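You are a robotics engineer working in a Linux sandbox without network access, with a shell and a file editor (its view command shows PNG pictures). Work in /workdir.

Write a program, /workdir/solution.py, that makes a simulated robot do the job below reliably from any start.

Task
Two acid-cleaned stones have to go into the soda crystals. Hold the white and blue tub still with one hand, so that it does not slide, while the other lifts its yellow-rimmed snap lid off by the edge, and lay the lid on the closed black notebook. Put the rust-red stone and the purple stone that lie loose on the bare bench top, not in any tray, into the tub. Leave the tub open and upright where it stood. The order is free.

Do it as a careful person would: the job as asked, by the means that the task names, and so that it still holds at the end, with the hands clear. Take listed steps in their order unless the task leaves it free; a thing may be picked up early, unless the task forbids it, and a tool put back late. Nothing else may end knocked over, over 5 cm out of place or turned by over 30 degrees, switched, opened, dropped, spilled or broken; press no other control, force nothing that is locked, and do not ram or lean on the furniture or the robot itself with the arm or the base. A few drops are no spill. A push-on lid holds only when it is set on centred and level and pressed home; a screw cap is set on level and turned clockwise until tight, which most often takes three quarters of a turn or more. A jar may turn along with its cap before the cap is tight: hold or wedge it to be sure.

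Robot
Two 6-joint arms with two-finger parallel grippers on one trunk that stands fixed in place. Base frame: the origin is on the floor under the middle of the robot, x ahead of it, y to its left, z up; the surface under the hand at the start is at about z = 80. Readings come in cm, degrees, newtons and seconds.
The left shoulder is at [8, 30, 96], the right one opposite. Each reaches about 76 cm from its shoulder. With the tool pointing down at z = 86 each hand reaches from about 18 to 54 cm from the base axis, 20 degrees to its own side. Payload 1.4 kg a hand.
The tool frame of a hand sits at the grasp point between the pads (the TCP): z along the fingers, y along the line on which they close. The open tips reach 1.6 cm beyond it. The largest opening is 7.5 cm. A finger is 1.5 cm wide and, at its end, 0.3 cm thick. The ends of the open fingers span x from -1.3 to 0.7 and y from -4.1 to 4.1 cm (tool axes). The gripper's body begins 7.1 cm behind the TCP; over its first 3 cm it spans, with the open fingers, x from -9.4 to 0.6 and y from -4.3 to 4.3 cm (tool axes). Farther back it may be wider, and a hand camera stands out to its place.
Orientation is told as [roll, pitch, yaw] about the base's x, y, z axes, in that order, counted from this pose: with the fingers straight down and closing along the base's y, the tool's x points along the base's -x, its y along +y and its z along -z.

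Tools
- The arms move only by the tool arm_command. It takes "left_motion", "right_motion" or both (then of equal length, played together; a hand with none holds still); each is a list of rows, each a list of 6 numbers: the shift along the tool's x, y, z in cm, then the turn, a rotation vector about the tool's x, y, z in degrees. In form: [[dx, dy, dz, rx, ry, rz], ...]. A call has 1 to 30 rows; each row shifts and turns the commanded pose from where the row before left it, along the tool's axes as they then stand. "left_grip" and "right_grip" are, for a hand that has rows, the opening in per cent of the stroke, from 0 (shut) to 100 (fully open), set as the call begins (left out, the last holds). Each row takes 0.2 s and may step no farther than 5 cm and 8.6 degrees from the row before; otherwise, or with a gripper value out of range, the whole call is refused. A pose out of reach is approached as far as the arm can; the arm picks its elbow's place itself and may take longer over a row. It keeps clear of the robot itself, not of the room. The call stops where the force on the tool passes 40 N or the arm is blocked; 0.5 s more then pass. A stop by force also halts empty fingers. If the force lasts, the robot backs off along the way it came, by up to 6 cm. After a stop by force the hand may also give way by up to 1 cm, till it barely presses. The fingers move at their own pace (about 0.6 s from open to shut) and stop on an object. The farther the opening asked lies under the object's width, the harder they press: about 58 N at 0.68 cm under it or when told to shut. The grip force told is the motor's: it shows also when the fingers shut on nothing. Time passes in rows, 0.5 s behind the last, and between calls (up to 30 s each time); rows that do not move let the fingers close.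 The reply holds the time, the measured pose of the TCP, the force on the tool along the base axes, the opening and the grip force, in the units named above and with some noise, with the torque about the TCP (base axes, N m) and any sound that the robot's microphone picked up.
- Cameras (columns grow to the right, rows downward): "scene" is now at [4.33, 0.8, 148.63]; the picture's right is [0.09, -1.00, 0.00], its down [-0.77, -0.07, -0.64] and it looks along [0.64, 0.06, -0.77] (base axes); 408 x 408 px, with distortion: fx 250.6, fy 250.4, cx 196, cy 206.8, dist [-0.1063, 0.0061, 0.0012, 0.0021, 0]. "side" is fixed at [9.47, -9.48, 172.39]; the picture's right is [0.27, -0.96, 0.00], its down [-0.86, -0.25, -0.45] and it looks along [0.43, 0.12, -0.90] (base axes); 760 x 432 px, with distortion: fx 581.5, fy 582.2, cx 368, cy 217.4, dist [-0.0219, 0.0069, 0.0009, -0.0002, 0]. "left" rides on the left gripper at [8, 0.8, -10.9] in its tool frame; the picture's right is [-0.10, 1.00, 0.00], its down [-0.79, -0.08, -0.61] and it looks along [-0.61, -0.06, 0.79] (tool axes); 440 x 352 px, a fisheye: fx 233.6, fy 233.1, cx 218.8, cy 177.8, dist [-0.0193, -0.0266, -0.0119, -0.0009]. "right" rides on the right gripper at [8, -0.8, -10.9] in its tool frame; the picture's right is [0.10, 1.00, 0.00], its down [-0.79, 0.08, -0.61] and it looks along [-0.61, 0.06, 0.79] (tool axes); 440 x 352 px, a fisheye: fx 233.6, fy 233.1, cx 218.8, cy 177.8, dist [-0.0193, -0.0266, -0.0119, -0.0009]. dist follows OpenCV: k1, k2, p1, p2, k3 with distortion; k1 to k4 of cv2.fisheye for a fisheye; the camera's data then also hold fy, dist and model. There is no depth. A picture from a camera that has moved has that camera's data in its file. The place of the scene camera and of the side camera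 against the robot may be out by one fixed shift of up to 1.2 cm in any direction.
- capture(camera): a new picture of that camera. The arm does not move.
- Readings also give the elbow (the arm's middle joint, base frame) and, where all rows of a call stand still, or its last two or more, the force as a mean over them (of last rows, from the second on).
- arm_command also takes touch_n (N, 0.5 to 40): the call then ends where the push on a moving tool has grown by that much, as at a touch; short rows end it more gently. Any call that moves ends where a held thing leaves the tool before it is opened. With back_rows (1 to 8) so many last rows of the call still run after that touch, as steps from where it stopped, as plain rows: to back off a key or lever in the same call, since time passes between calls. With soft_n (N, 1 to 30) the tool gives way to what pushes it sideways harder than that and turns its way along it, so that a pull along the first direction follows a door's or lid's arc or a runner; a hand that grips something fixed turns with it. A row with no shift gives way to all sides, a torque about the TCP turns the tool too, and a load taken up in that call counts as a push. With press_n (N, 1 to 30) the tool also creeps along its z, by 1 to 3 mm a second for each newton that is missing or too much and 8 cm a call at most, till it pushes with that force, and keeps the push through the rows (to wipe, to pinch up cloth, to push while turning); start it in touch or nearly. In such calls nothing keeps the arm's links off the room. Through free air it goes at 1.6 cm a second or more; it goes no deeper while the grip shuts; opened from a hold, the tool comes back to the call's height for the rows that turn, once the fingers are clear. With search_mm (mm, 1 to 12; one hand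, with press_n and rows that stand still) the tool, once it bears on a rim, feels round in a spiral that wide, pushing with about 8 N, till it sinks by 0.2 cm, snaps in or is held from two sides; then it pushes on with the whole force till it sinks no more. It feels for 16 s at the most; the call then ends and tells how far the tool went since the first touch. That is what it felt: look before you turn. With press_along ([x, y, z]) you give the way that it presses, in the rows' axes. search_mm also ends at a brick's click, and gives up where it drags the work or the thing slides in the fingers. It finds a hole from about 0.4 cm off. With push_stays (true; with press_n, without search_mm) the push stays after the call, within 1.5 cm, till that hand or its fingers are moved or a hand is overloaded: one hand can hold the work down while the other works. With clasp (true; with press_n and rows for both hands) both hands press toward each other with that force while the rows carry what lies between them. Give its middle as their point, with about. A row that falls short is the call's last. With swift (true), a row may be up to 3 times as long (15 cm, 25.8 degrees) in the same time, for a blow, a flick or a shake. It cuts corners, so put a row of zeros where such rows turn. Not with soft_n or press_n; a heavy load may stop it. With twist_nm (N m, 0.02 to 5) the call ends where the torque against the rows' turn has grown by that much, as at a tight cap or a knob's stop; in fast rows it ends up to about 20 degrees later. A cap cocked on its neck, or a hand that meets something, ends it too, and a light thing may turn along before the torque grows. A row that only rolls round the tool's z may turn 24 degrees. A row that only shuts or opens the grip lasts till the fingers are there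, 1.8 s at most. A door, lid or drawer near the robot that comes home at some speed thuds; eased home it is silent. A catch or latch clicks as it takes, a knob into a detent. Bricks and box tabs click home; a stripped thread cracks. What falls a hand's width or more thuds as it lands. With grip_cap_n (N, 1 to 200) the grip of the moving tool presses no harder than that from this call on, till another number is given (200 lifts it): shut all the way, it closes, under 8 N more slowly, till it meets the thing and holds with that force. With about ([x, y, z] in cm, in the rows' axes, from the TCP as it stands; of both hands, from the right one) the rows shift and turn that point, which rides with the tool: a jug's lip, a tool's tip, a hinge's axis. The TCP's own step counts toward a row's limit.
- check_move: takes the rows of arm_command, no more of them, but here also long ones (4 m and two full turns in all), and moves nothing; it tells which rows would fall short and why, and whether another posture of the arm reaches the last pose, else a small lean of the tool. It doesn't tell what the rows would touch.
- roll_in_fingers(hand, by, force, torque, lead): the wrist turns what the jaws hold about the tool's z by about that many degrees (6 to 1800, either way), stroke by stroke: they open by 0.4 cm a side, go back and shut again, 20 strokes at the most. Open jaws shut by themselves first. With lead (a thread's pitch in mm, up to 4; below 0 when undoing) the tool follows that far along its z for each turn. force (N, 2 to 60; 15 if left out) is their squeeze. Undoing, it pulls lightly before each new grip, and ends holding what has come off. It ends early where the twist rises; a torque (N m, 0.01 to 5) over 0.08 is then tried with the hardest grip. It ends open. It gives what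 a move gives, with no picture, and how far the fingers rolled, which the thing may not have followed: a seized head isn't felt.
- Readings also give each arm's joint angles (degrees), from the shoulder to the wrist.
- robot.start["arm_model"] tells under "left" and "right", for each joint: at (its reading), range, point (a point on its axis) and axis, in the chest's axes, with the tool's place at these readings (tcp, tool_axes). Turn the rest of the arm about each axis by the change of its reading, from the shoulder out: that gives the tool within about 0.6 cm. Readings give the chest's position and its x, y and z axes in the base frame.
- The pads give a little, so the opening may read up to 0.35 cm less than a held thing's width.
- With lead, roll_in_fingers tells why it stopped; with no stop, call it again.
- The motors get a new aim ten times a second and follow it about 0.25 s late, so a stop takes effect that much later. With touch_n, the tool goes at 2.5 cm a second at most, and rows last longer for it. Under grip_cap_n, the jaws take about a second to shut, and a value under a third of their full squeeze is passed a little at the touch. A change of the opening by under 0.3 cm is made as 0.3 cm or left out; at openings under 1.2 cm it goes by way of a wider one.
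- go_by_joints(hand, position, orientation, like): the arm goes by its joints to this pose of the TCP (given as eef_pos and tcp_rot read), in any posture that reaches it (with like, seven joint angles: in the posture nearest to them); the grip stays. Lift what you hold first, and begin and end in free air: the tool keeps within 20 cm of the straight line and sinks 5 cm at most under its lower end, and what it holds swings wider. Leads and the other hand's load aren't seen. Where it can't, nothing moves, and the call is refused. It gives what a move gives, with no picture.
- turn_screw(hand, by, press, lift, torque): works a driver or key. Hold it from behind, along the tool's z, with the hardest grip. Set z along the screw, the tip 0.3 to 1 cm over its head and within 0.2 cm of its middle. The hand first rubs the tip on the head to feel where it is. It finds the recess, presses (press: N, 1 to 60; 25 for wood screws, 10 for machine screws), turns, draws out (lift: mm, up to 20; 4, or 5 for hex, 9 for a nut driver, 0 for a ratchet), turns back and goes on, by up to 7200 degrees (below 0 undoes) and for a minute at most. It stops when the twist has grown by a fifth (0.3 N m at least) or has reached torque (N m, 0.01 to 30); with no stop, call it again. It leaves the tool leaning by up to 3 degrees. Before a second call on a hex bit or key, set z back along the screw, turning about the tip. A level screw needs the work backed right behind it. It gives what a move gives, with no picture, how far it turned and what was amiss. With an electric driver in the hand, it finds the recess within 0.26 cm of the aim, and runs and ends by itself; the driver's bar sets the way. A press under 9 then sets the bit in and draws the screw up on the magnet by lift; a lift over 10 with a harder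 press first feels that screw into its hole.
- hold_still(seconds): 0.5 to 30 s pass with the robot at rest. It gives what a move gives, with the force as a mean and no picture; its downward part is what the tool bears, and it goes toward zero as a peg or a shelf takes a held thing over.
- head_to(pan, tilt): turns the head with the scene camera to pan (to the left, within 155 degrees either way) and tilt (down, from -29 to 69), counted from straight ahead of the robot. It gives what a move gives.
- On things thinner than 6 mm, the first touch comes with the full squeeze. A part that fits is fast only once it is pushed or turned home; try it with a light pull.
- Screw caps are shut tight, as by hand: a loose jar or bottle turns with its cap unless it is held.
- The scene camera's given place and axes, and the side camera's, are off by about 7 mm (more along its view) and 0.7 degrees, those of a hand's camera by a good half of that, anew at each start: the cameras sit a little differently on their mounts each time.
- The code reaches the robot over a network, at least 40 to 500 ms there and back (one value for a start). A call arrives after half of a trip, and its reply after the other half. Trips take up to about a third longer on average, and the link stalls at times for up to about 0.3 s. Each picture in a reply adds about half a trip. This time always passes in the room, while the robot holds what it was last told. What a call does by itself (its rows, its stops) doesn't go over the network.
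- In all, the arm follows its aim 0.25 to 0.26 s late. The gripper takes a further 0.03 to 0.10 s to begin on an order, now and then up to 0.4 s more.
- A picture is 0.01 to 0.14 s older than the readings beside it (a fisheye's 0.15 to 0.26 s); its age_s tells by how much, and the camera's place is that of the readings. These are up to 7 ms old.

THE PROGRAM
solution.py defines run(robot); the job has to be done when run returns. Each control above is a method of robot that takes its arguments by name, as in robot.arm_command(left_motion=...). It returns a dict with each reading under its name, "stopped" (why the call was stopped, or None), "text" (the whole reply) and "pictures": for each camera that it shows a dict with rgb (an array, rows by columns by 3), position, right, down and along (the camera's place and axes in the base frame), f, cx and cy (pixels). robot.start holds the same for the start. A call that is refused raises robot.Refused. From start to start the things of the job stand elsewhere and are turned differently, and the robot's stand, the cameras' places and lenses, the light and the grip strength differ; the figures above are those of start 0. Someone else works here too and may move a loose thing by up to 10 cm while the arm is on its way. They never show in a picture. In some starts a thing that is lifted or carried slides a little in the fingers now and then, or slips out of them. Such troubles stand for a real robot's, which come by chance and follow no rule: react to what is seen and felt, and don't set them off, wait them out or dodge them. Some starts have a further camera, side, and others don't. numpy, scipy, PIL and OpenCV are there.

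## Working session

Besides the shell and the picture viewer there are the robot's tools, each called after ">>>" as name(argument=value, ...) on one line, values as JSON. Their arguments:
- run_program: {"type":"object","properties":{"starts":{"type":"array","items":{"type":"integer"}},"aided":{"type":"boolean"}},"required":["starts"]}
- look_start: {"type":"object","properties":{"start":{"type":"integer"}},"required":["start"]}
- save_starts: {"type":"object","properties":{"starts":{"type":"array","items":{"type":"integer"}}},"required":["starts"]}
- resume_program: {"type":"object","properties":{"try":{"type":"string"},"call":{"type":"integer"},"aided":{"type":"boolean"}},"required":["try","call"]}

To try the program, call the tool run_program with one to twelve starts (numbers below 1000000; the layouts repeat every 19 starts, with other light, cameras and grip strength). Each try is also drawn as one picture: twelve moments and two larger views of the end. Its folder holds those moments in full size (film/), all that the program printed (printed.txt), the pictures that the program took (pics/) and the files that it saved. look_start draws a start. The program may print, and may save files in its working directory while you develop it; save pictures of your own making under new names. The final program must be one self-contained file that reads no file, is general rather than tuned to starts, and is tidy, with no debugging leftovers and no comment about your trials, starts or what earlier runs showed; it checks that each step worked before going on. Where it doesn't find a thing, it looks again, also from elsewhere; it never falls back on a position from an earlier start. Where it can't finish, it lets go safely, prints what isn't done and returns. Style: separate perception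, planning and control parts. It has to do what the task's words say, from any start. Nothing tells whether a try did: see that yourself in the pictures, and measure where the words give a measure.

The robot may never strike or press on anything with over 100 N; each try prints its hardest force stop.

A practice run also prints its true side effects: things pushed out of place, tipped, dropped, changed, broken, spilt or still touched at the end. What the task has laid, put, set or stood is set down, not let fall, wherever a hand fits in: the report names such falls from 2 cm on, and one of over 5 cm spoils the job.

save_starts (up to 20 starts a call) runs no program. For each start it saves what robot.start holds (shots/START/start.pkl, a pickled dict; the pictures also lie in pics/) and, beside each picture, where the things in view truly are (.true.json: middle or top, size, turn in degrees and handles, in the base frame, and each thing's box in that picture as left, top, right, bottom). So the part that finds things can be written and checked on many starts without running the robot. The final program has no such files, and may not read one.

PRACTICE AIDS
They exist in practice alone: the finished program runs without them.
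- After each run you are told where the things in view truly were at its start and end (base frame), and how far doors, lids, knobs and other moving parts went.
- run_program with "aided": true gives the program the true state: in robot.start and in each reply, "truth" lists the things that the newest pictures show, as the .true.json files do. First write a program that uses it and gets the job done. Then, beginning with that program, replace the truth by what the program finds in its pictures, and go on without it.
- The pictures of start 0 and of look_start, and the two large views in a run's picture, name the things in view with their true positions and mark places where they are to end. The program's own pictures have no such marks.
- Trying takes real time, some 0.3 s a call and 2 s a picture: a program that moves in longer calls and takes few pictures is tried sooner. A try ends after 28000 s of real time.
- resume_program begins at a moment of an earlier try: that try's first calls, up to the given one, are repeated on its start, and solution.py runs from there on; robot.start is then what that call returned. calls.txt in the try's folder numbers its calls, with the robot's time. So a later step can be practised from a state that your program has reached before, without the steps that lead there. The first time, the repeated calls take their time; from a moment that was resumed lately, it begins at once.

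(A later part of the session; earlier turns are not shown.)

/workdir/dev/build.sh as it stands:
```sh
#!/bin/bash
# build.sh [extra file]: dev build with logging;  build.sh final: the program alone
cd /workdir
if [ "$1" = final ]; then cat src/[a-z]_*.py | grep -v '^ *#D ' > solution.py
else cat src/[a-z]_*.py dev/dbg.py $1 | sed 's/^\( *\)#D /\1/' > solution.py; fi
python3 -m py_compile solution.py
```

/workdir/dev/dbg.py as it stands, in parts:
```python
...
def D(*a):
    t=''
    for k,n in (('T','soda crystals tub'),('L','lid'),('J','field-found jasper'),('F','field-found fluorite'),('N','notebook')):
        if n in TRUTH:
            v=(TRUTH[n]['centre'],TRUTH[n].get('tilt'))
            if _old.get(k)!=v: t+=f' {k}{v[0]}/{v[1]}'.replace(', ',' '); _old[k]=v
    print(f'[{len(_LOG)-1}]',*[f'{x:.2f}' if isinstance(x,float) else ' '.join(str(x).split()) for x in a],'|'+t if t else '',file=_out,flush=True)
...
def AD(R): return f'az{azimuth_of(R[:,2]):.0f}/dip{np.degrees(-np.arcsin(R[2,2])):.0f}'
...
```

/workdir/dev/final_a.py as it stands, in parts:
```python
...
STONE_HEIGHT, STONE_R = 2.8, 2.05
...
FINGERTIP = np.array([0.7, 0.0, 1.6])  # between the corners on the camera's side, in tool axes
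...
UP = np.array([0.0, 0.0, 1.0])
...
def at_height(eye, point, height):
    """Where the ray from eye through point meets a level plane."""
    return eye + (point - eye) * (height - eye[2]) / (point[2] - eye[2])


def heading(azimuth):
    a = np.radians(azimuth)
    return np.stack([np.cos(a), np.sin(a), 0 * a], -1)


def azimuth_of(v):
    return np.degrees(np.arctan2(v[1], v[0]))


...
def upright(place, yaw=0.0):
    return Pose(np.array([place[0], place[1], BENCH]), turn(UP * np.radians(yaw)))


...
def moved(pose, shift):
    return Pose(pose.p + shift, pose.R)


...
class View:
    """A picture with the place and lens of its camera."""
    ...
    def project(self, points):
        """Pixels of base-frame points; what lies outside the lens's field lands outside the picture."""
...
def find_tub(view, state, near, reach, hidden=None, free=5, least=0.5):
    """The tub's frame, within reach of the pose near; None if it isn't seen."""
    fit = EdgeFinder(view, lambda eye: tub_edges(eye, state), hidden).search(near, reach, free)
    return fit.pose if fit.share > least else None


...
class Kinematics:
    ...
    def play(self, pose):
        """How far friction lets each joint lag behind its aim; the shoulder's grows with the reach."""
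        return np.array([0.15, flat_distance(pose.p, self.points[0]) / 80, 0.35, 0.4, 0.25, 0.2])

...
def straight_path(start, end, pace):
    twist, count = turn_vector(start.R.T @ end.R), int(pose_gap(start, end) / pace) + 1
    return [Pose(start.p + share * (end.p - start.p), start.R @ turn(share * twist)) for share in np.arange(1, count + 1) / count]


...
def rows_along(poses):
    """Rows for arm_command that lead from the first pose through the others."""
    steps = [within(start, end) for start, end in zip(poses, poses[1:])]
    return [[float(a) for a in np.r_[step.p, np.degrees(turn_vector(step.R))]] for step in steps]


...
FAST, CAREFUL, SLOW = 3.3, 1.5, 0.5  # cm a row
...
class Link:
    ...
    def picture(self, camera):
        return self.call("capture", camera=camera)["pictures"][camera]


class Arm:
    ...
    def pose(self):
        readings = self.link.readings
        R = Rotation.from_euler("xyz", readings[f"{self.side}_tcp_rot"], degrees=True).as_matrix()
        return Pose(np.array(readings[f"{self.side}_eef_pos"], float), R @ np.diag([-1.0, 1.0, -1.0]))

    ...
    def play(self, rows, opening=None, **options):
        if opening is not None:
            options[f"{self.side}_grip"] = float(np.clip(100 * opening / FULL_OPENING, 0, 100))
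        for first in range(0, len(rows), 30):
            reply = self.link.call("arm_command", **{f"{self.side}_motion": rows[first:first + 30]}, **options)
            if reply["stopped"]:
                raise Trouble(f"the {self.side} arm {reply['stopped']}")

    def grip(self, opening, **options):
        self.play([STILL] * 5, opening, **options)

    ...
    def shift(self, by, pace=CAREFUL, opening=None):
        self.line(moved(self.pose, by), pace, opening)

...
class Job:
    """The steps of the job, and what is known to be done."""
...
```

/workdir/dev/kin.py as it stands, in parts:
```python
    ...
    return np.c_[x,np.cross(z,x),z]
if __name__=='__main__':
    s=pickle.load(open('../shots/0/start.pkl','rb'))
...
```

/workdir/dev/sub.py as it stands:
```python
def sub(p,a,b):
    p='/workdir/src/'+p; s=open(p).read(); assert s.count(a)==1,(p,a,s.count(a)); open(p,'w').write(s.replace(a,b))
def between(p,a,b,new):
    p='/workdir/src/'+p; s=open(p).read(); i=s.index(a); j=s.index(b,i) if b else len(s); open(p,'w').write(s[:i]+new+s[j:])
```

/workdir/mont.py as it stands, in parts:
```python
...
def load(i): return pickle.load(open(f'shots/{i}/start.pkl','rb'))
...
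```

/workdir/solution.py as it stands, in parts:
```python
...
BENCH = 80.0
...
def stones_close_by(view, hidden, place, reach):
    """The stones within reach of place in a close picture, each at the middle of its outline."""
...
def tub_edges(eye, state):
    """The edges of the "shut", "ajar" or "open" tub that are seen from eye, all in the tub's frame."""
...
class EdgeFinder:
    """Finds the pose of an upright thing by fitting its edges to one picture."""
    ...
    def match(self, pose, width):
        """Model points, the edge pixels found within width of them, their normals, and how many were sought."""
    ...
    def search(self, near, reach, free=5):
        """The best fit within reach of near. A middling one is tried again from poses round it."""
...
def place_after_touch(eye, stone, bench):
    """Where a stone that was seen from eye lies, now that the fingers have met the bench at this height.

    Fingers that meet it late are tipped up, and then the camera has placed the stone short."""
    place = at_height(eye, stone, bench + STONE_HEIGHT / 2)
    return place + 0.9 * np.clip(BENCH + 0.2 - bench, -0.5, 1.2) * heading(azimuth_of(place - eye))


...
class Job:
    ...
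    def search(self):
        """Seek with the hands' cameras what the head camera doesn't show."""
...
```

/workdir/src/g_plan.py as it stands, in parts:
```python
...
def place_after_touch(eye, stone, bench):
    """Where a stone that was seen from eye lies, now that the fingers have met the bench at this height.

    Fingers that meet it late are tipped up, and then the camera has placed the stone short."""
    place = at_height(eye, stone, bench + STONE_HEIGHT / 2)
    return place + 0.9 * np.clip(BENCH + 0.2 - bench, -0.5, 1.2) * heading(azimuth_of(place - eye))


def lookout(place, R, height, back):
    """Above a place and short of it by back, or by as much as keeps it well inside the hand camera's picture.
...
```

View /workdir/v/a.png

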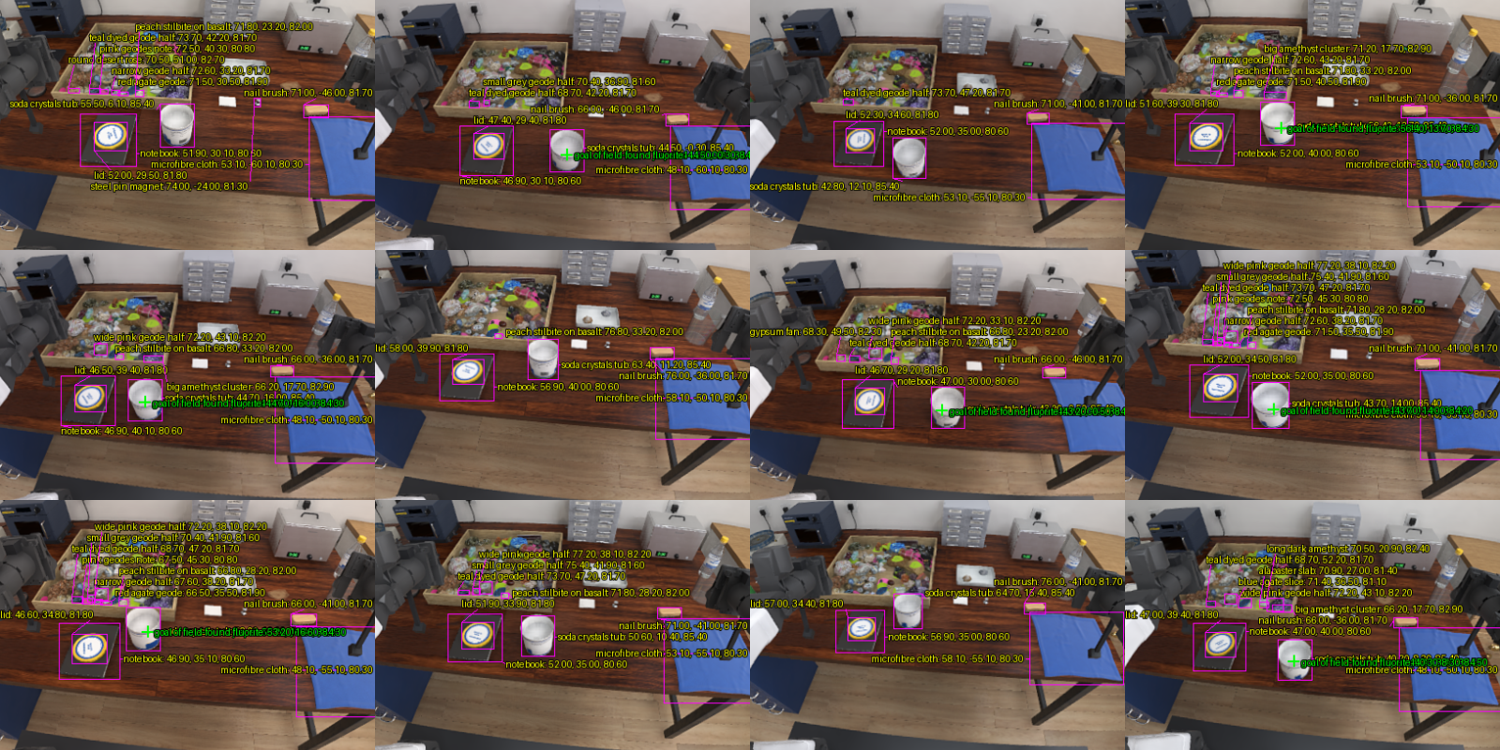

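```bash
cd /workdir && python3 - <<'E'
from PIL import Image
d='/workdir/runs/058_start234/pics/'
names=['127_scene','131_left','135_left','152_scene','156_left','160_left','177_scene','185_right']
W=Image.new('RGB',(400*3,320*3))
for i,n in enumerate(names):
    im=Image.open(d+n+'.png')
    if 'scene' in n: im=im.crop((110,130,285,270))
    W.paste(im.resize((400,320)),(i%3*400,i//3*320))
W.save('/workdir/v/a.png')
E
sed -n '108,160p' runs/058_start234/calls.txt | awk '{printf "%s:%s:%s ",$1,$2,substr($4,1,3)}'
```

```text
108:178.2:arm 109:179.3:arm 110:179.8:cap 111:181.9:arm 112:183.3:arm 113:184.8:arm 114:186.1:arm 115:187.7:arm 116:190.4:arm 117:191.6:arm 118:194.2:arm 119:196.5:arm 120:198.1:arm 121:199.6:arm 122:203.5:arm 123:204.9:hea 124:205.3:cap 125:215.0:arm 126:216.2:arm 127:216.8:cap 128:220.1:arm 129:222.9:arm 130:224.0:arm 131:224.4:cap 132:226.7:arm 133:228.0:arm 134:229.4:arm 135:230.7:arm 136:232.3:arm 137:235.5:arm 138:236.7:arm 139:237.8:arm 140:240.2:arm 141:242.6:arm 142:244.3:arm 143:245.9:arm 144:249.8:arm 145:251.3:hea 146:251.8:cap 147:261.0:arm 148:262.2:arm 149:262.7:cap 150:265.2:arm 151:267.6:arm 152:268.8:arm 153:269.2:cap 154:271.4:arm 155:272.7:arm 156:274.1:arm 157:275.4:arm 158:276.8:arm 159:278.1:arm 160:279.5:arm 
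```

View /workdir/v/a.png

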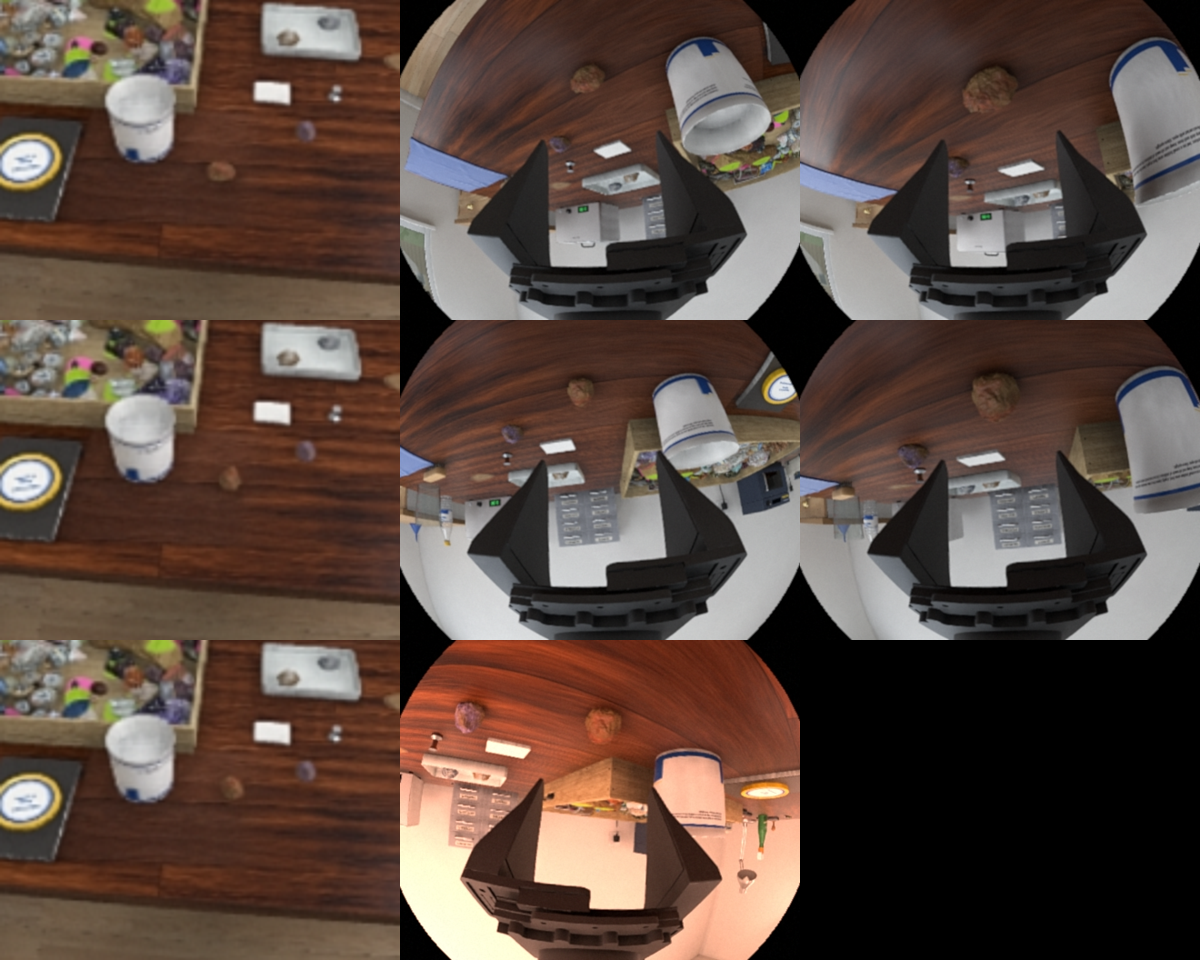

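```bash
cd /workdir && cat > dev/x4.py <<'E'

def run(robot):
    job = Job(robot); arm = job.left
    def show(t):
        job.link.picture('left'); job.link.picture('side'); D(t, arm.opening, arm.pose.p, AD(arm.pose.R), 'tip', arm.pose.p + arm.pose.R @ FINGERTIP)
    show('at')
    arm.grip(4.6); show('near')
    arm.grip(0.0); show('shut')
    arm.shift(3 * UP, SLOW); show('up')
E
dev/build.sh dev/x4.py
```

```text
(no output)
```

>>> resume_program(try="058_start234", call=139, aided=true)

```text
start 234: the program ran to its end; ended at 250 s after 11 calls; force stops 0; side effects: none; picture: runs/059_start234/film.png
truly, at the start (base frame, cm): soda crystals tub middle [64.0, 15.7, 85.4], turned 73.0 degrees; field-found jasper middle [58.4, 1.6, 81.4], turned 88.0 degrees; field-found fluorite middle [68.9, -12.8, 81.4], turned 9.0 degrees; notebook middle [57.0, 35.0, 80.6], turned -90.0 degrees; lid middle [64.0, 15.7, 90.6], turned 73.0 degrees; microfibre cloth middle [58.1, -55.1, 80.3], its own corners [[41.5, -38.1, 80.3], [41.3, -70.5, 80.4], [73.6, -71.3, 80.3], [73.8, -39.0, 80.5]], 100% lying open; green stilbite note middle [76.2, 28.4, 80.8], its own corners [[74.0, 31.4, 80.8], [73.9, 25.6, 80.8], [79.1, 26.7, 80.8], [78.8, 30.5, 80.8]], 100% lying open; small bismuth bar middle [75.3, 19.9, 81.2], turned -90.0 degrees; peach stilbite on basalt middle [76.8, 28.2, 82.0], turned -90.0 degrees; red agate geode middle [76.5, 35.5, 81.9], turned -90.0 degrees; nail brush middle [76.0, -41.0, 81.7], turned -80.0 degrees; green bismuth note middle [77.4, 22.0, 80.8], its own corners [[75.1, 24.3, 80.9], [74.6, 20.1, 80.8], [79.8, 19.3, 80.8], [79.6, 24.8, 80.8]], 100% lying open; narrow geode half middle [77.6, 38.2, 81.7], turned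 -90.0 degrees; bismuth crystal middle [77.2, 20.6, 81.6], turned -90.0 degrees; dark blue dyed geode half middle [76.1, 44.9, 81.7], turned -90.0 degrees; big amethyst cluster middle [76.2, 12.7, 82.9], turned -90.0 degrees
truly, at the end (base frame, cm): soda crystals tub middle [64.6, 15.4, 85.4], turned 75.0 degrees; field-found jasper middle [63.1, -0.7, 81.4], turned 168.0 degrees; field-found fluorite middle [68.9, -12.8, 81.4], turned 9.0 degrees; big amethyst cluster middle [76.2, 12.7, 82.9], turned -90.0 degrees; porcelain streak plate middle [79.0, -7.0, 80.3], turned -90.0 degrees; pale amethyst middle [80.9, 10.9, 82.9], turned -90.0 degrees; small bismuth bar middle [75.3, 19.9, 81.2], turned -90.0 degrees; small dark amethyst middle [83.3, 10.1, 81.8], turned -90.0 degrees; long dark amethyst middle [80.5, 15.9, 82.4], turned -90.0 degrees; bismuth crystal middle [77.2, 20.6, 81.6], turned -90.0 degrees; steel pin magnet middle [79.0, -19.0, 81.3], turned -90.0 degrees; green bismuth note middle [77.4, 22.0, 80.8], its own corners [[75.1, 24.3, 80.9], [74.6, 20.1, 80.8], [79.8, 19.3, 80.8], [79.6, 24.8, 80.8]], 100% lying open; grey and purple jasper middle [86.9, 12.2, 82.2], turned -90.0 degrees; alabaster slab middle [80.9, 22.0, 81.4], turned -90.0 degrees; green magnesite note middle [82.3, 23.1, 80.8], its own corners [[79.3, 25.3, 80.9], [80.0, 20.6, 80.8], [84.0, 19.8, 80.8], [84.9, 25.7, 80.8]], 100% lying open; white magnesite slab middle [83.3, 22.5, 81.5], turned -90.0 degrees
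```

```bash
cd /workdir && cp dev/final_a.py solution.py && cat runs/059_start234/dbg.txt | cut -c1-200; python3 - <<'E'
from PIL import Image
import pickle,numpy as np,sys
sys.path.insert(0,'/workdir')
from solution import View
W=Image.new('RGB',(360*4,288*2))
for i in range(8):
    c=pickle.load(open(f'/workdir/runs/059_start234/cap{i:03d}.pkl','rb'))
    im=Image.fromarray(np.asarray(c['pic']['rgb']))
    if c['cam']=='side':
        u,v=View(c['pic']).project(np.array([58.4,1.6,81.4])); im=im.crop((int(u-60),int(v-48),int(u+60),int(v+48)))
    else: im=im.crop((110,60,330,236))
    W.paste(im.resize((360,288),Image.LANCZOS),(i//2*360,i%2*288))
W.save('/workdir/v/a.png')
E
```

```text
[1] at 7.50 [58.46 -1.16 84.13] az-9/dip41 tip [59.19 -1.27 82.55] | T[64.6 15.4 85.4]/0 J[61.3 0.2 81.4]/0 F[68.9 -12.8 81.4]/0
[3] near 4.59 [58.49 -1.14 84.14] az-9/dip41 tip [59.22 -1.25 82.56] 
[5] shut 0.00 [58.59 -1.27 84.87] az-9/dip41 tip [59.33 -1.39 83.29] | J[63.1 -0.7 81.4]/0
[7] up 0.00 [58.53 -1.24 87.65] az-9/dip41 tip [59.27 -1.36 86.07] 
```

View /workdir/v/a.png

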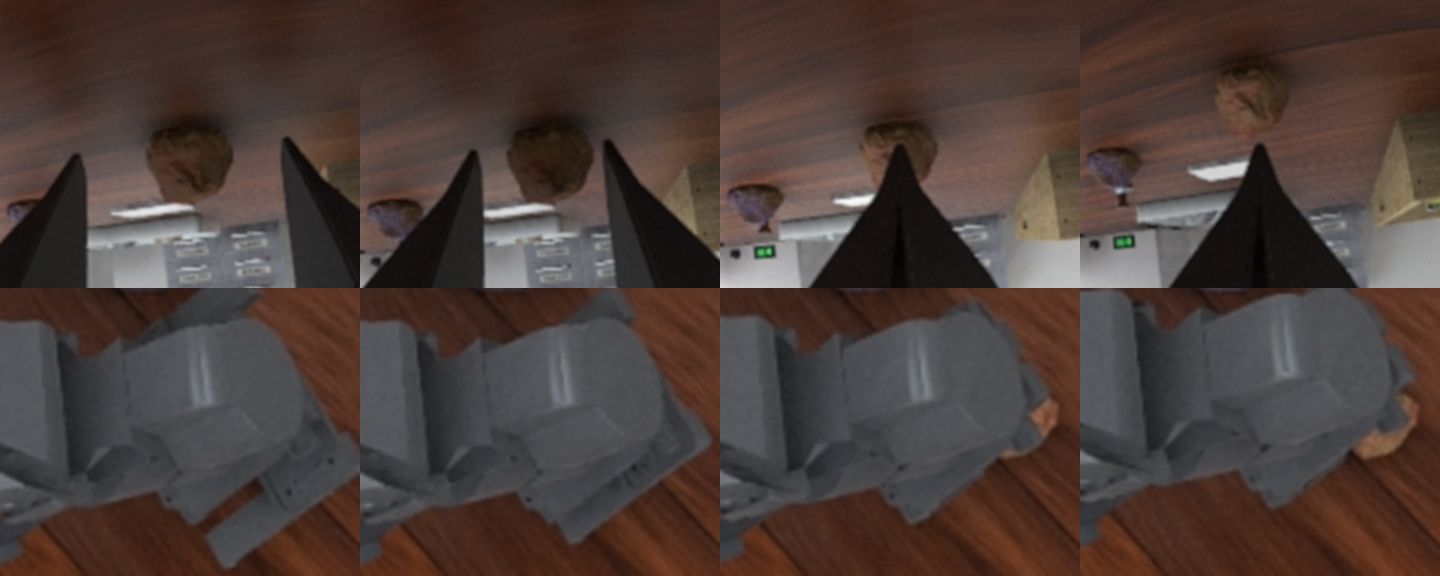

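```bash
cd /workdir && cat > dev/x4.py <<'E'

def run(robot):
    job = Job(robot); arm = job.left
    def show(t):
        D(t, AD(arm.pose.R), 'tip', arm.pose.p + arm.pose.R @ FINGERTIP, np.round(job.link.readings['left_ft_force']), arm.joints)
    show('at'); job.link.picture('left')
    for i in range(8):
        arm.play(rows_along([arm.pose] + straight_path(arm.pose, moved(arm.pose, -0.6 * UP), SLOW))); show(i)
        if i in (2, 5, 7): job.link.picture('left')
    arm.shift(5 * UP)
E
dev/build.sh dev/x4.py; grep -h "\] touch" runs/05[05]_*/dbg.txt | sed -E 's/\|.*//' | sort -k3,3n | tail -12 | cut -c1-120
```

```text
[25] touch 80.69 [0.31 0.73 0.62 0.1 0.07] [2. 2. 8.] 
[39] touch 80.71 [0.74 0.52 0.51 0.07 0.07] [ 2. -2. 8.] 
[37] touch 80.73 [0.42 0.62 0.61 0.6 0.08 0.02] [1. 2. 6.] 
[39] touch 80.75 [0.56 0.49 0.75 0.03 0.02] [-0. -0. 6.] 
[27] touch 80.76 [0.59 0.46 0.6 0.11 0.01] [ 2. -4. 6.] 
[37] touch 80.83 [1.09 0.13 0.36 0.15 0.03] [6. 2. 7.] 
[39] touch 80.96 [0.37 0.63 0.63 0.52 0.03 0.04] [-0. 0. 10.] 
[36] touch 80.98 [0.74 0.56 0.39 0.08 0.03] [3. 1. 8.] 
[36] touch 81.22 [ 0.73 0.31 -0. 0.07] [-2. -2. 5.] 
[41] touch 81.55 [0.65 0.25 0.05 0.03] [ 0. -1. 5.] 
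[31] touch 81.63 [0.41 0.24 0.04 0.05] [ 2. -0. 10.] 
[34] touch 81.98 [0.47 0.31 0.42 0.04 0.05] [3. 0. 9.] 
```

>>> resume_program(try="058_start234", call=132, aided=true)

```text
start 234: the program ran to its end; ended at 242 s after 13 calls; force stops 0; side effects: none; picture: runs/060_start234/film.png
truly, at the start (base frame, cm): soda crystals tub middle [64.0, 15.7, 85.4], turned 73.0 degrees; field-found jasper middle [58.4, 1.6, 81.4], turned 88.0 degrees; field-found fluorite middle [68.9, -12.8, 81.4], turned 9.0 degrees; notebook middle [57.0, 35.0, 80.6], turned -90.0 degrees; lid middle [64.0, 15.7, 90.6], turned 73.0 degrees; microfibre cloth middle [58.1, -55.1, 80.3], its own corners [[41.5, -38.1, 80.3], [41.3, -70.5, 80.4], [73.6, -71.3, 80.3], [73.8, -39.0, 80.5]], 100% lying open; green stilbite note middle [76.2, 28.4, 80.8], its own corners [[74.0, 31.4, 80.8], [73.9, 25.6, 80.8], [79.1, 26.7, 80.8], [78.8, 30.5, 80.8]], 100% lying open; small bismuth bar middle [75.3, 19.9, 81.2], turned -90.0 degrees; peach stilbite on basalt middle [76.8, 28.2, 82.0], turned -90.0 degrees; red agate geode middle [76.5, 35.5, 81.9], turned -90.0 degrees; nail brush middle [76.0, -41.0, 81.7], turned -80.0 degrees; green bismuth note middle [77.4, 22.0, 80.8], its own corners [[75.1, 24.3, 80.9], [74.6, 20.1, 80.8], [79.8, 19.3, 80.8], [79.6, 24.8, 80.8]], 100% lying open; narrow geode half middle [77.6, 38.2, 81.7], turned -90.0 degrees; bismuth crystal middle [77.2, 20.6, 81.6], turned -90.0 degrees; dark blue dyed geode half middle [76.1, 44.9, 81.7], turned -90.0 degrees; big amethyst cluster middle [76.2, 12.7, 82.9], turned -90.0 degrees
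truly, at the end (base frame, cm): soda crystals tub middle [64.6, 15.4, 85.4], turned 75.0 degrees; field-found jasper middle [61.3, 0.2, 81.4], turned 169.0 degrees; field-found fluorite middle [68.9, -12.8, 81.4], turned 9.0 degrees; porcelain streak plate middle [79.0, -7.0, 80.3], turned -90.0 degrees; big amethyst cluster middle [76.2, 12.7, 82.9], turned -90.0 degrees; pale amethyst middle [80.9, 10.9, 82.9], turned -90.0 degrees; small dark amethyst middle [83.3, 10.1, 81.8], turned -90.0 degrees; steel pin magnet middle [79.0, -19.0, 81.3], turned -90.0 degrees; small bismuth bar middle [75.3, 19.9, 81.2], turned -90.0 degrees; long dark amethyst middle [80.5, 15.9, 82.4], turned -90.0 degrees; bismuth crystal middle [77.2, 20.6, 81.6], turned -90.0 degrees; green bismuth note middle [77.4, 22.0, 80.8], its own corners [[75.1, 24.3, 80.9], [74.6, 20.1, 80.8], [79.8, 19.3, 80.8], [79.6, 24.8, 80.8]], 100% lying open; grey and purple jasper middle [86.9, 12.2, 82.2], turned -90.0 degrees; alabaster slab middle [80.9, 22.0, 81.4], turned -90.0 degrees; green magnesite note middle [82.3, 23.1, 80.8], its own corners [[79.3, 25.3, 80.9], [80.0, 20.6, 80.8], [84.0, 19.8, 80.8], [84.9, 25.7, 80.8]], 100% lying open; white magnesite slab middle [83.3, 22.5, 81.5], turned -90.0 degrees
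```

```bash
cd /workdir && cp dev/final_a.py solution.py && cat runs/060_start234/dbg.txt | cut -c1-200; python3 - <<'E'
from PIL import Image
import pickle,numpy as np,sys
sys.path.insert(0,'/workdir')
from solution import *
W=Image.new('RGB',(360*4,288))
for i in range(4):
    c=pickle.load(open(f'/workdir/runs/060_start234/cap{i:03d}.pkl','rb'))
    v=View(c['pic']); t=find_tub(v,'open',upright([64.6,15.4]),5)
    print(v.p.round(1), t and (t.p.round(1), np.degrees(t.R[:2,2]).round(1)))
    W.paste(Image.fromarray(np.asarray(c['pic']['rgb'])).resize((360,288),Image.LANCZOS),(i*360,0))
W.save('/workdir/v/a.png')
E
```

```text
[-1] at az-9/dip41 tip [64.09 -2.38 82.66] [-11. 7. 0.] [ 32.8 67.1 43.1 23.1 107.9 16.2] 
[0] 0 az-9/dip41 tip [64.12 -2.37 82.49] [-5. 3. 3.] [ 32.8 67.4 42.9 23.1 107.9 16.2] | T[64.6 15.4 85.4]/0 J[61.3 0.2 81.4]/0 F[68.9 -12.8 81.4]/0
[0] 1 az-9/dip40 tip [64.19 -2.46 82.43] [-6. 3. 2.] [ 32.8 67.5 42.9 22.7 107.9 16.2] 
[0] 2 az-9/dip40 tip [64.37 -2.56 82.36] [ 2. -2. 7.] [ 32.8 67.6 43.1 21.8 107.7 16.2] 
[1] 3 az-10/dip40 tip [64.43 -2.7 82.35] [ 0. -1. 6.] [ 32.8 67.7 43.2 21.3 107.7 16.2] 
[1] 4 az-10/dip39 tip [64.54 -2.82 82.26] [ 0. -1. 8.] [ 32.8 67.6 43.7 20.3 107.6 16.2] 
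[1] 5 az-10/dip39 tip [64.64 -2.95 82.23] [ 0. -1. 9.] [ 32.8 67.7 44.1 19.4 107.4 16.2] 
[2] 6 az-11/dip38 tip [64.75 -3.15 82.19] [ 2. -1. 10.] [ 32.9 67.6 44.8 18.1 107.4 16.2] 
[2] 7 az-11/dip38 tip [64.9 -3.3 82.15] [-1. -0. 10.] [ 32.9 67.7 45.1 17.1 107.2 16.2] 
[50.1  0.8 85.4] None
[50.4  0.6 84.9] None
[50.6  0.3 84.5] None
[50.9  0.1 84.1] None
```

View /workdir/v/a.png

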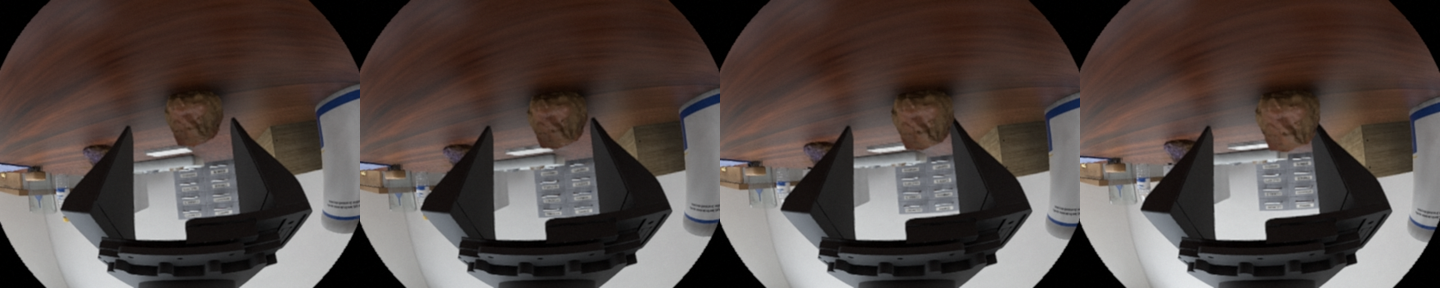

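```bash
cd /workdir && cat > dev/t60.py <<'E'
import glob,re,numpy as np
rows=[]
for f in sorted(glob.glob('/workdir/runs/*/dbg.txt')):
    src=open(f.replace('dbg.txt','solution.py')).read()
    if '0.9 * np.clip(BENCH + 0.2 - bench, -0.5, 1.2)' not in src: continue
    cur=None
    for l in open(f):
        if '] pick ' in l: cur=dict(run=f.split('/')[-2],arm='left' if ' left ' in l else 'right'); rows.append(cur)
        if cur is None: continue
        m=re.search(r'regrasp az(-?\d+)/dip(\d+)',l)
        if m: cur['dip']=int(m[2])
        m=re.search(r'\] touch ([\d.]+)',l)
        if m and 'touch' not in cur: cur['touch']=float(m[1])
        m=re.match(r'\[(\d+)\] at stone',l)
        if m: cur['at']=int(m[1])
        m=re.search(r'\] held ([\d.]+) ([\d.]+)',l)
        if m: cur['w']=(float(m[1]),float(m[2]))
        m=re.search(r'HELD \[([^]]*)\]',l)
        if m: cur['H']=np.array(m[1].split(),float)
rows=[r for r in rows if 'w' in r]
if __name__=='__main__':
    t=np.array([r['touch'] for r in rows]); print(len(rows),'picks; touch pct',np.percentile(t,[0,5,25,50,75,95,100]))
    print('failed:',[(r['run'],r['dip'],r['touch'],r['w']) for r in rows if r['w'][1]<1.8])
    for lo,hi in ((77,79),(79,79.6),(79.6,80.2),(80.2,80.8),(80.8,81.3),(81.3,84)):
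        for dl,dh in ((30,47),(47,61),(61,90)):
            s=[r for r in rows if lo<=r['touch']<hi and dl<r['dip']<=dh and 'H' in r and np.linalg.norm(r['H'])<4]
            if s:
                a=np.array([(-r['H'][0]-0.1)*np.sin(np.radians(r['dip']))+(r['H'][2]-0.7)*np.cos(np.radians(r['dip'])) for r in s])
                print(lo,hi,'dip',dl,dh,len(s),'ahead %.2f sd %.2f'%(a.mean(),a.std()))
E
python3 dev/t60.py
```

```text
81 picks; touch pct [79.08 79.37 79.74 79.97 80.45 81.55 81.98]
failed: [('050_start209', 46, 81.22, (0.0, 0.0))]
79.6 80.2 dip 30 47 5 ahead -0.22 sd 0.33
79.6 80.2 dip 47 61 1 ahead 0.36 sd 0.00
79.6 80.2 dip 61 90 7 ahead 0.19 sd 0.54
80.2 80.8 dip 30 47 1 ahead 0.30 sd 0.00
80.2 80.8 dip 47 61 3 ahead 0.05 sd 0.25
80.2 80.8 dip 61 90 2 ahead -0.41 sd 0.05
80.8 81.3 dip 47 61 1 ahead 0.52 sd 0.00
81.3 84 dip 30 47 2 ahead 0.50 sd 1.01
```

```bash
cd /workdir && cat > dev/t61.py <<'E'
from PIL import Image
import json,pickle,numpy as np,sys
sys.path.insert(0,'/workdir')
from solution import *
np.set_printoptions(precision=2,suppress=True)
d='/workdir/runs/058_start234/pics/'
def V(n):
    j=json.load(open(d+n+'.json')); j['rgb']=np.array(Image.open(d+n+'.png').convert('RGB')); return j
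print({k:v for k,v in V('156_left').items() if k!='rgb'})
for n,s in (('131_left',[58.4,1.6,81.4]),('135_left',[58.4,1.6,81.4]),('156_left',[61.3,0.2,81.4]),('160_left',[61.3,0.2,81.4]),('245_left',None)):
    v=View(V(n)); f=EdgeFinder(v,lambda e:tub_edges(e,'open')).search(moved(upright([64.6,15.4]),2*UP),5)
    print(n,'eye',v.p,'tub',f.pose.p,np.degrees(f.pose.R[:2,2]),round(f.share,2), s and [x.place for x in stones_close_by(v,np.zeros(v.rgb.shape[:2],bool),np.array(s)+[2,-1.5,0],5)])
E
python3 dev/t61.py
```

```text
{'position': [37.81, 0.9, 98.98], 'right': [0.0316, 0.9979, 0.0572], 'down': [0.147, -0.0613, 0.9872], 'along': [0.9886, -0.0228, -0.1487], 'f': 233.6, 'cx': 218.8, 'cy': 177.8, 'fy': 233.1, 'dist': [-0.0193, -0.0266, -0.0119, -0.0009], 'model': 'fisheye', 'age_s': 0.172}
131_left eye [ 41.83  12.26 100.58] tub [65.24 14.61 82.14] [-5.06  1.97] 0.92 [array([60.81, -0.73, 81.4 ]), array([60.77, -0.75, 81.4 ])]
135_left eye [47.02  8.47 92.18] tub [66.18 14.79 80.8 ] [-5.87  2.17] 0.65 [array([60.16, -0.81, 81.4 ]), array([60.07, -0.76, 81.4 ])]
156_left eye [37.81  0.9  98.98] tub [64.6  13.99 81.9 ] [-4.99  3.02] 0.79 [array([64.07, -2.  , 81.4 ]), array([64.32, -2.21, 81.4 ])]
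160_left eye [46.96  1.99 89.88] tub [66.36 15.71 80.2 ] [-5.42  2.4 ] 0.74 [array([62.36, -1.96, 81.4 ]), array([62.32, -1.89, 81.4 ])]
245_left eye [ 47.85  20.94 103.01] tub [66.05 15.2  82.05] [-5.42  0.83] 0.83 None
```

```bash
cd /workdir && python3 - <<'E'
exec(open('/workdir/dev/sub.py').read())
between('g_plan.py','def place_after_touch','def lookout(','''def place_after_touch(eye, stone, bench):
    """Where a stone that was seen from eye lies, now that the fingers have met the bench at this height.

    Fingers that meet it late or very early are tipped, and then the ray alone places the stone short."""
    place = at_height(eye, stone, bench + STONE_HEIGHT / 2)
    return place + np.interp(bench - BENCH, (-1.0, 0.7, 2.5), (1.08, -0.45, 0.8)) * heading(azimuth_of(place - eye))


''')
import sys; sys.path.insert(0,'/workdir/dev')
from t60 import rows
print([(r['run'],r['arm'],r['dip'],r['touch'],r['w'],r.get('H')) for r in rows if r['touch']>81.1])
E
dev/build.sh
```

```text
[('049_start139', 'left', 46, 81.6, (3.22, 3.22), array([0.38, 0.02, 0.47])), ('049_start149', 'right', 41, 81.91, (3.07, 3.07), array([-1.12, -0.36,  1.81])), ('050_start206', 'right', 41, 81.98, (3.98, 3.98), None), ('050_start209', 'right', 46, 81.22, (0.0, 0.0), None), ('050_start209', 'right', 46, 81.55, (3.23, 3.19), None), ('055_start215', 'left', 46, 81.63, (3.33, 3.33), None)]
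```

>>> run_program(starts=[234,139,209,206], aided=true)

```text
start 234: the program ran to its end; ended at 470 s after 274 calls; force stops 0; side effects: none; picture: runs/061_start234/film.png
truly, at the start (base frame, cm): soda crystals tub middle [64.0, 15.7, 85.4], turned 73.0 degrees; field-found jasper middle [58.4, 1.6, 81.4], turned 88.0 degrees; field-found fluorite middle [68.9, -12.8, 81.4], turned 9.0 degrees; notebook middle [57.0, 35.0, 80.6], turned -90.0 degrees; lid middle [64.0, 15.7, 90.6], turned 73.0 degrees; microfibre cloth middle [58.1, -55.1, 80.3], its own corners [[41.5, -38.1, 80.3], [41.3, -70.5, 80.4], [73.6, -71.3, 80.3], [73.8, -39.0, 80.5]], 100% lying open; green stilbite note middle [76.2, 28.4, 80.8], its own corners [[74.0, 31.4, 80.8], [73.9, 25.6, 80.8], [79.1, 26.7, 80.8], [78.8, 30.5, 80.8]], 100% lying open; small bismuth bar middle [75.3, 19.9, 81.2], turned -90.0 degrees; peach stilbite on basalt middle [76.8, 28.2, 82.0], turned -90.0 degrees; red agate geode middle [76.5, 35.5, 81.9], turned -90.0 degrees; nail brush middle [76.0, -41.0, 81.7], turned -80.0 degrees; green bismuth note middle [77.4, 22.0, 80.8], its own corners [[75.1, 24.3, 80.9], [74.6, 20.1, 80.8], [79.8, 19.3, 80.8], [79.6, 24.8, 80.8]], 100% lying open; narrow geode half middle [77.6, 38.2, 81.7], turned -90.0 degrees; bismuth crystal middle [77.2, 20.6, 81.6], turned -90.0 degrees; dark blue dyed geode half middle [76.1, 44.9, 81.7], turned -90.0 degrees; big amethyst cluster middle [76.2, 12.7, 82.9], turned -90.0 degrees
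truly, at the end (base frame, cm): soda crystals tub middle [64.7, 15.4, 85.4], turned 73.0 degrees; field-found jasper middle [65.4, 14.9, 82.6], turned 120.0 degrees; field-found fluorite middle [68.0, 14.8, 83.7], turned 75.0 degrees; lid middle [57.2, 34.4, 81.8], turned 112.0 degrees; notebook middle [56.9, 35.0, 80.6], turned -90.0 degrees; microfibre cloth middle [58.1, -55.1, 80.3], its own corners [[41.5, -38.1, 80.3], [41.3, -70.5, 80.4], [73.6, -71.3, 80.3], [73.8, -39.0, 80.5]], 100% lying open; red agate geode middle [76.5, 35.5, 81.9], turned -90.0 degrees; dark blue dyed geode half middle [76.1, 44.9, 81.7], turned -90.0 degrees; narrow geode half middle [77.6, 38.2, 81.7], turned -90.0 degrees; peach stilbite on basalt middle [76.8, 28.2, 82.0], turned -90.0 degrees; green stilbite note middle [76.2, 28.4, 80.8], its own corners [[74.0, 31.4, 80.8], [73.9, 25.6, 80.8], [79.1, 26.7, 80.8], [78.8, 30.5, 80.8]], 100% lying open; pink geodes note middle [77.5, 45.3, 80.8], its own corners [[74.6, 47.6, 80.8], [75.4, 42.7, 80.8], [79.7, 42.7, 80.8], [80.5, 47.6, 80.8]], 100% lying open; nail brush middle [76.0, -41.0, 81.7], turned -80.0 degrees; small bismuth bar middle [75.3, 19.9, 81.2], turned -90.0 degrees; teal dyed geode half middle [78.7, 47.2, 81.7], turned -90.0 degrees
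Looking again, as the left hand has lost the rust-red stone.
Looking again, as the left hand has lost the rust-red stone.
Done.

start 139: the program ran to its end; ended at 300 s after 226 calls; force stops 0; side effects: none; picture: runs/061_start139/film.png
truly, at the start (base frame, cm): soda crystals tub middle [64.0, 15.7, 85.4], turned 73.0 degrees; field-found jasper middle [58.4, 1.6, 81.4], turned 88.0 degrees; field-found fluorite middle [68.9, -12.8, 81.4], turned 9.0 degrees; notebook middle [57.0, 35.0, 80.6], turned -90.0 degrees; lid middle [64.0, 15.7, 90.6], turned 73.0 degrees; microfibre cloth middle [58.1, -55.1, 80.3], its own corners [[41.5, -38.1, 80.3], [41.3, -70.5, 80.4], [73.6, -71.3, 80.3], [73.8, -39.0, 80.5]], 100% lying open; green stilbite note middle [76.2, 28.4, 80.8], its own corners [[74.0, 31.4, 80.8], [73.9, 25.6, 80.8], [79.1, 26.7, 80.8], [78.8, 30.5, 80.8]], 100% lying open; small bismuth bar middle [75.3, 19.9, 81.2], turned -90.0 degrees; peach stilbite on basalt middle [76.8, 28.2, 82.0], turned -90.0 degrees; red agate geode middle [76.5, 35.5, 81.9], turned -90.0 degrees; nail brush middle [76.0, -41.0, 81.7], turned -80.0 degrees; green bismuth note middle [77.4, 22.0, 80.8], its own corners [[75.1, 24.3, 80.9], [74.6, 20.1, 80.8], [79.8, 19.3, 80.8], [79.6, 24.8, 80.8]], 100% lying open; narrow geode half middle [77.6, 38.2, 81.7], turned -90.0 degrees; bismuth crystal middle [77.2, 20.6, 81.6], turned -90.0 degrees; dark blue dyed geode half middle [76.1, 44.9, 81.7], turned -90.0 degrees; big amethyst cluster middle [76.2, 12.7, 82.9], turned -90.0 degrees
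truly, at the end (base frame, cm): soda crystals tub middle [64.9, 15.2, 85.4], turned 73.0 degrees; field-found jasper middle [65.7, 15.2, 82.5], turned 111.0 degrees; field-found fluorite middle [67.4, 13.1, 83.9], turned 74.0 degrees; lid middle [56.7, 34.4, 81.8], turned 94.0 degrees; notebook middle [56.9, 35.1, 80.6], turned -90.0 degrees; microfibre cloth middle [58.1, -55.1, 80.3], its own corners [[41.5, -38.1, 80.3], [41.3, -70.5, 80.4], [73.6, -71.3, 80.3], [73.8, -39.0, 80.5]], 100% lying open; red agate geode middle [76.5, 35.5, 81.9], turned -90.0 degrees; dark blue dyed geode half middle [76.1, 44.9, 81.7], turned -90.0 degrees; narrow geode half middle [77.6, 38.2, 81.7], turned -90.0 degrees; peach stilbite on basalt middle [76.8, 28.2, 82.0], turned -90.0 degrees; green stilbite note middle [76.2, 28.4, 80.8], its own corners [[74.0, 31.4, 80.8], [73.9, 25.6, 80.8], [79.1, 26.7, 80.8], [78.8, 30.5, 80.8]], 100% lying open; pink geodes note middle [77.5, 45.3, 80.8], its own corners [[74.6, 47.6, 80.8], [75.4, 42.7, 80.8], [79.7, 42.7, 80.8], [80.5, 47.6, 80.8]], 100% lying open; small bismuth bar middle [75.3, 19.9, 81.2], turned -90.0 degrees; nail brush middle [76.0, -41.0, 81.7], turned -80.0 degrees; teal dyed geode half middle [78.7, 47.2, 81.7], turned -90.0 degrees; small grey geode half middle [80.4, 41.9, 81.6], turned -90.0 degrees
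Done.

start 209: the program ran to its end; ended at 237 s after 185 calls; force stops 0; side effects: none; picture: runs/061_start209/film.png
truly, at the start (base frame, cm): soda crystals tub middle [44.2, 16.5, 85.4], turned 25.0 degrees; field-found jasper middle [51.2, 4.4, 81.4], turned -169.0 degrees; field-found fluorite middle [54.9, -4.7, 81.4], turned 132.0 degrees; lid middle [44.2, 16.5, 90.6], turned 25.0 degrees; notebook middle [47.0, 40.0, 80.6], turned -90.0 degrees; microfibre cloth middle [48.1, -50.1, 80.3], its own corners [[31.5, -33.1, 80.3], [31.3, -65.5, 80.4], [63.6, -66.3, 80.3], [63.8, -34.0, 80.5]], 100% lying open; small bismuth bar middle [65.3, 24.9, 81.2], turned -90.0 degrees; nail brush middle [66.0, -36.0, 81.7], turned -80.0 degrees; green stilbite note middle [66.2, 33.4, 80.8], its own corners [[64.0, 36.4, 80.8], [63.9, 30.6, 80.8], [69.1, 31.7, 80.8], [68.8, 35.5, 80.8]], 100% lying open; peach stilbite on basalt middle [66.8, 33.2, 82.0], turned -90.0 degrees; green bismuth note middle [67.4, 27.0, 80.8], its own corners [[65.1, 29.3, 80.9], [64.6, 25.1, 80.8], [69.8, 24.3, 80.8], [69.6, 29.8, 80.8]], 100% lying open; bismuth crystal middle [67.2, 25.6, 81.6], turned -90.0 degrees; red agate geode middle [66.5, 40.5, 81.9], turned -90.0 degrees; big amethyst cluster middle [66.2, 17.7, 82.9], turned -90.0 degrees; narrow geode half middle [67.6, 43.2, 81.7], turned -90.0 degrees; alabaster slab middle [70.9, 27.0, 81.4], turned -90.0 degrees
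truly, at the end (base frame, cm): soda crystals tub middle [44.4, 15.8, 85.4], turned 20.0 degrees; field-found jasper middle [47.5, 16.8, 82.9], turned 114.0 degrees; field-found fluorite middle [44.2, 15.6, 82.8], turned 147.0 degrees; lid middle [46.8, 39.3, 81.8], turned 43.0 degrees; notebook middle [46.9, 40.1, 80.6], turned -90.0 degrees; microfibre cloth middle [48.1, -50.1, 80.3], its own corners [[31.5, -33.1, 80.3], [31.3, -65.5, 80.4], [63.6, -66.3, 80.3], [63.8, -34.0, 80.5]], 100% lying open; nail brush middle [66.0, -36.0, 81.7], turned -80.0 degrees; peach stilbite on basalt middle [66.8, 33.2, 82.0], turned -90.0 degrees; red agate geode middle [66.5, 40.5, 81.9], turned -90.0 degrees; green stilbite note middle [66.2, 33.4, 80.8], its own corners [[64.0, 36.4, 80.8], [63.9, 30.6, 80.8], [69.1, 31.7, 80.8], [68.8, 35.5, 80.8]], 100% lying open; narrow geode half middle [67.6, 43.2, 81.7], turned -90.0 degrees; small bismuth bar middle [65.3, 24.9, 81.2], turned -90.0 degrees; dark blue dyed geode half middle [66.1, 49.9, 81.7], turned -90.0 degrees; bismuth crystal middle [67.2, 25.6, 81.6], turned -90.0 degrees; green bismuth note middle [67.4, 27.0, 80.8], its own corners [[65.1, 29.3, 80.9], [64.6, 25.1, 80.8], [69.8, 24.3, 80.8], [69.6, 29.8, 80.8]], 100% lying open; wide pink geode half middle [72.2, 43.1, 82.2], turned -90.0 degrees
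Done.

start 206: the program ran to its end; ended at 378 s after 267 calls; force stops 0; side effects: none; picture: runs/061_start206/film.png
truly, at the start (base frame, cm): soda crystals tub middle [43.9, 0.2, 85.4], turned 39.0 degrees; field-found jasper middle [48.9, -12.2, 81.4], turned -157.0 degrees; field-found fluorite middle [62.3, -3.4, 81.4], turned 168.0 degrees; notebook middle [47.0, 30.0, 80.6], turned -90.0 degrees; red agate geode middle [66.5, 30.5, 81.9], turned -90.0 degrees; green stilbite note middle [66.2, 23.4, 80.8], its own corners [[64.0, 26.4, 80.8], [63.9, 20.6, 80.8], [69.1, 21.7, 80.8], [68.8, 25.5, 80.8]], 100% lying open; peach stilbite on basalt middle [66.8, 23.2, 82.0], turned -90.0 degrees; narrow geode half middle [67.6, 33.2, 81.7], turned -90.0 degrees; dark blue dyed geode half middle [66.1, 39.9, 81.7], turned -90.0 degrees; lid middle [43.9, 0.2, 90.6], turned 39.0 degrees; small bismuth bar middle [65.3, 14.9, 81.2], turned -90.0 degrees; pink geodes note middle [67.5, 40.3, 80.8], its own corners [[64.6, 42.6, 80.8], [65.4, 37.7, 80.8], [69.7, 37.7, 80.8], [70.5, 42.6, 80.8]], 100% lying open; steel pin magnet middle [69.0, -24.0, 81.3], turned -90.0 degrees; green bismuth note middle [67.4, 17.0, 80.8], its own corners [[65.1, 19.3, 80.9], [64.6, 15.1, 80.8], [69.8, 14.3, 80.8], [69.6, 19.8, 80.8]], 100% lying open; nail brush middle [66.0, -46.0, 81.7], turned -80.0 degrees; bismuth crystal middle [67.2, 15.6, 81.6], turned -90.0 degrees
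truly, at the end (base frame, cm): soda crystals tub middle [44.6, 0.1, 85.4], turned 37.0 degrees; field-found jasper middle [45.6, 1.1, 82.5], turned -160.0 degrees; field-found fluorite middle [45.0, 3.2, 84.2], turned -116.0 degrees; lid middle [49.9, 30.4, 81.8], turned 59.0 degrees; notebook middle [47.0, 30.2, 80.6], turned -89.0 degrees; nail brush middle [66.0, -46.0, 81.7], turned -80.0 degrees; dark blue dyed geode half middle [66.1, 39.9, 81.7], turned -90.0 degrees; red agate geode middle [66.5, 30.5, 81.9], turned -90.0 degrees; narrow geode half middle [67.6, 33.2, 81.7], turned -90.0 degrees; steel pin magnet middle [69.0, -24.0, 81.3], turned -90.0 degrees; teal dyed geode half middle [68.7, 42.2, 81.7], turned -90.0 degrees; pink geodes note middle [67.5, 40.3, 80.8], its own corners [[64.6, 42.6, 80.8], [65.4, 37.7, 80.8], [69.7, 37.7, 80.8], [70.5, 42.6, 80.8]], 100% lying open; round desert rose middle [65.5, 51.0, 82.7], turned -90.0 degrees; microfibre cloth middle [48.1, -60.1, 80.3], its own corners [[31.5, -43.1, 80.3], [31.3, -75.5, 80.4], [63.6, -76.3, 80.3], [63.8, -44.0, 80.5]], 100% lying open; peach stilbite on basalt middle [66.8, 23.2, 82.0], turned -90.0 degrees; small grey geode half middle [70.4, 36.9, 81.6], turned -90.0 degrees
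Looking again, as the left arm stopped in row 22 (left hand): the held thing left the tool; the commanded pose is now the measured one.
Looking again, as the right hand has lost the purple stone.
Looking again, as the right hand has lost the purple stone.
Done.
```

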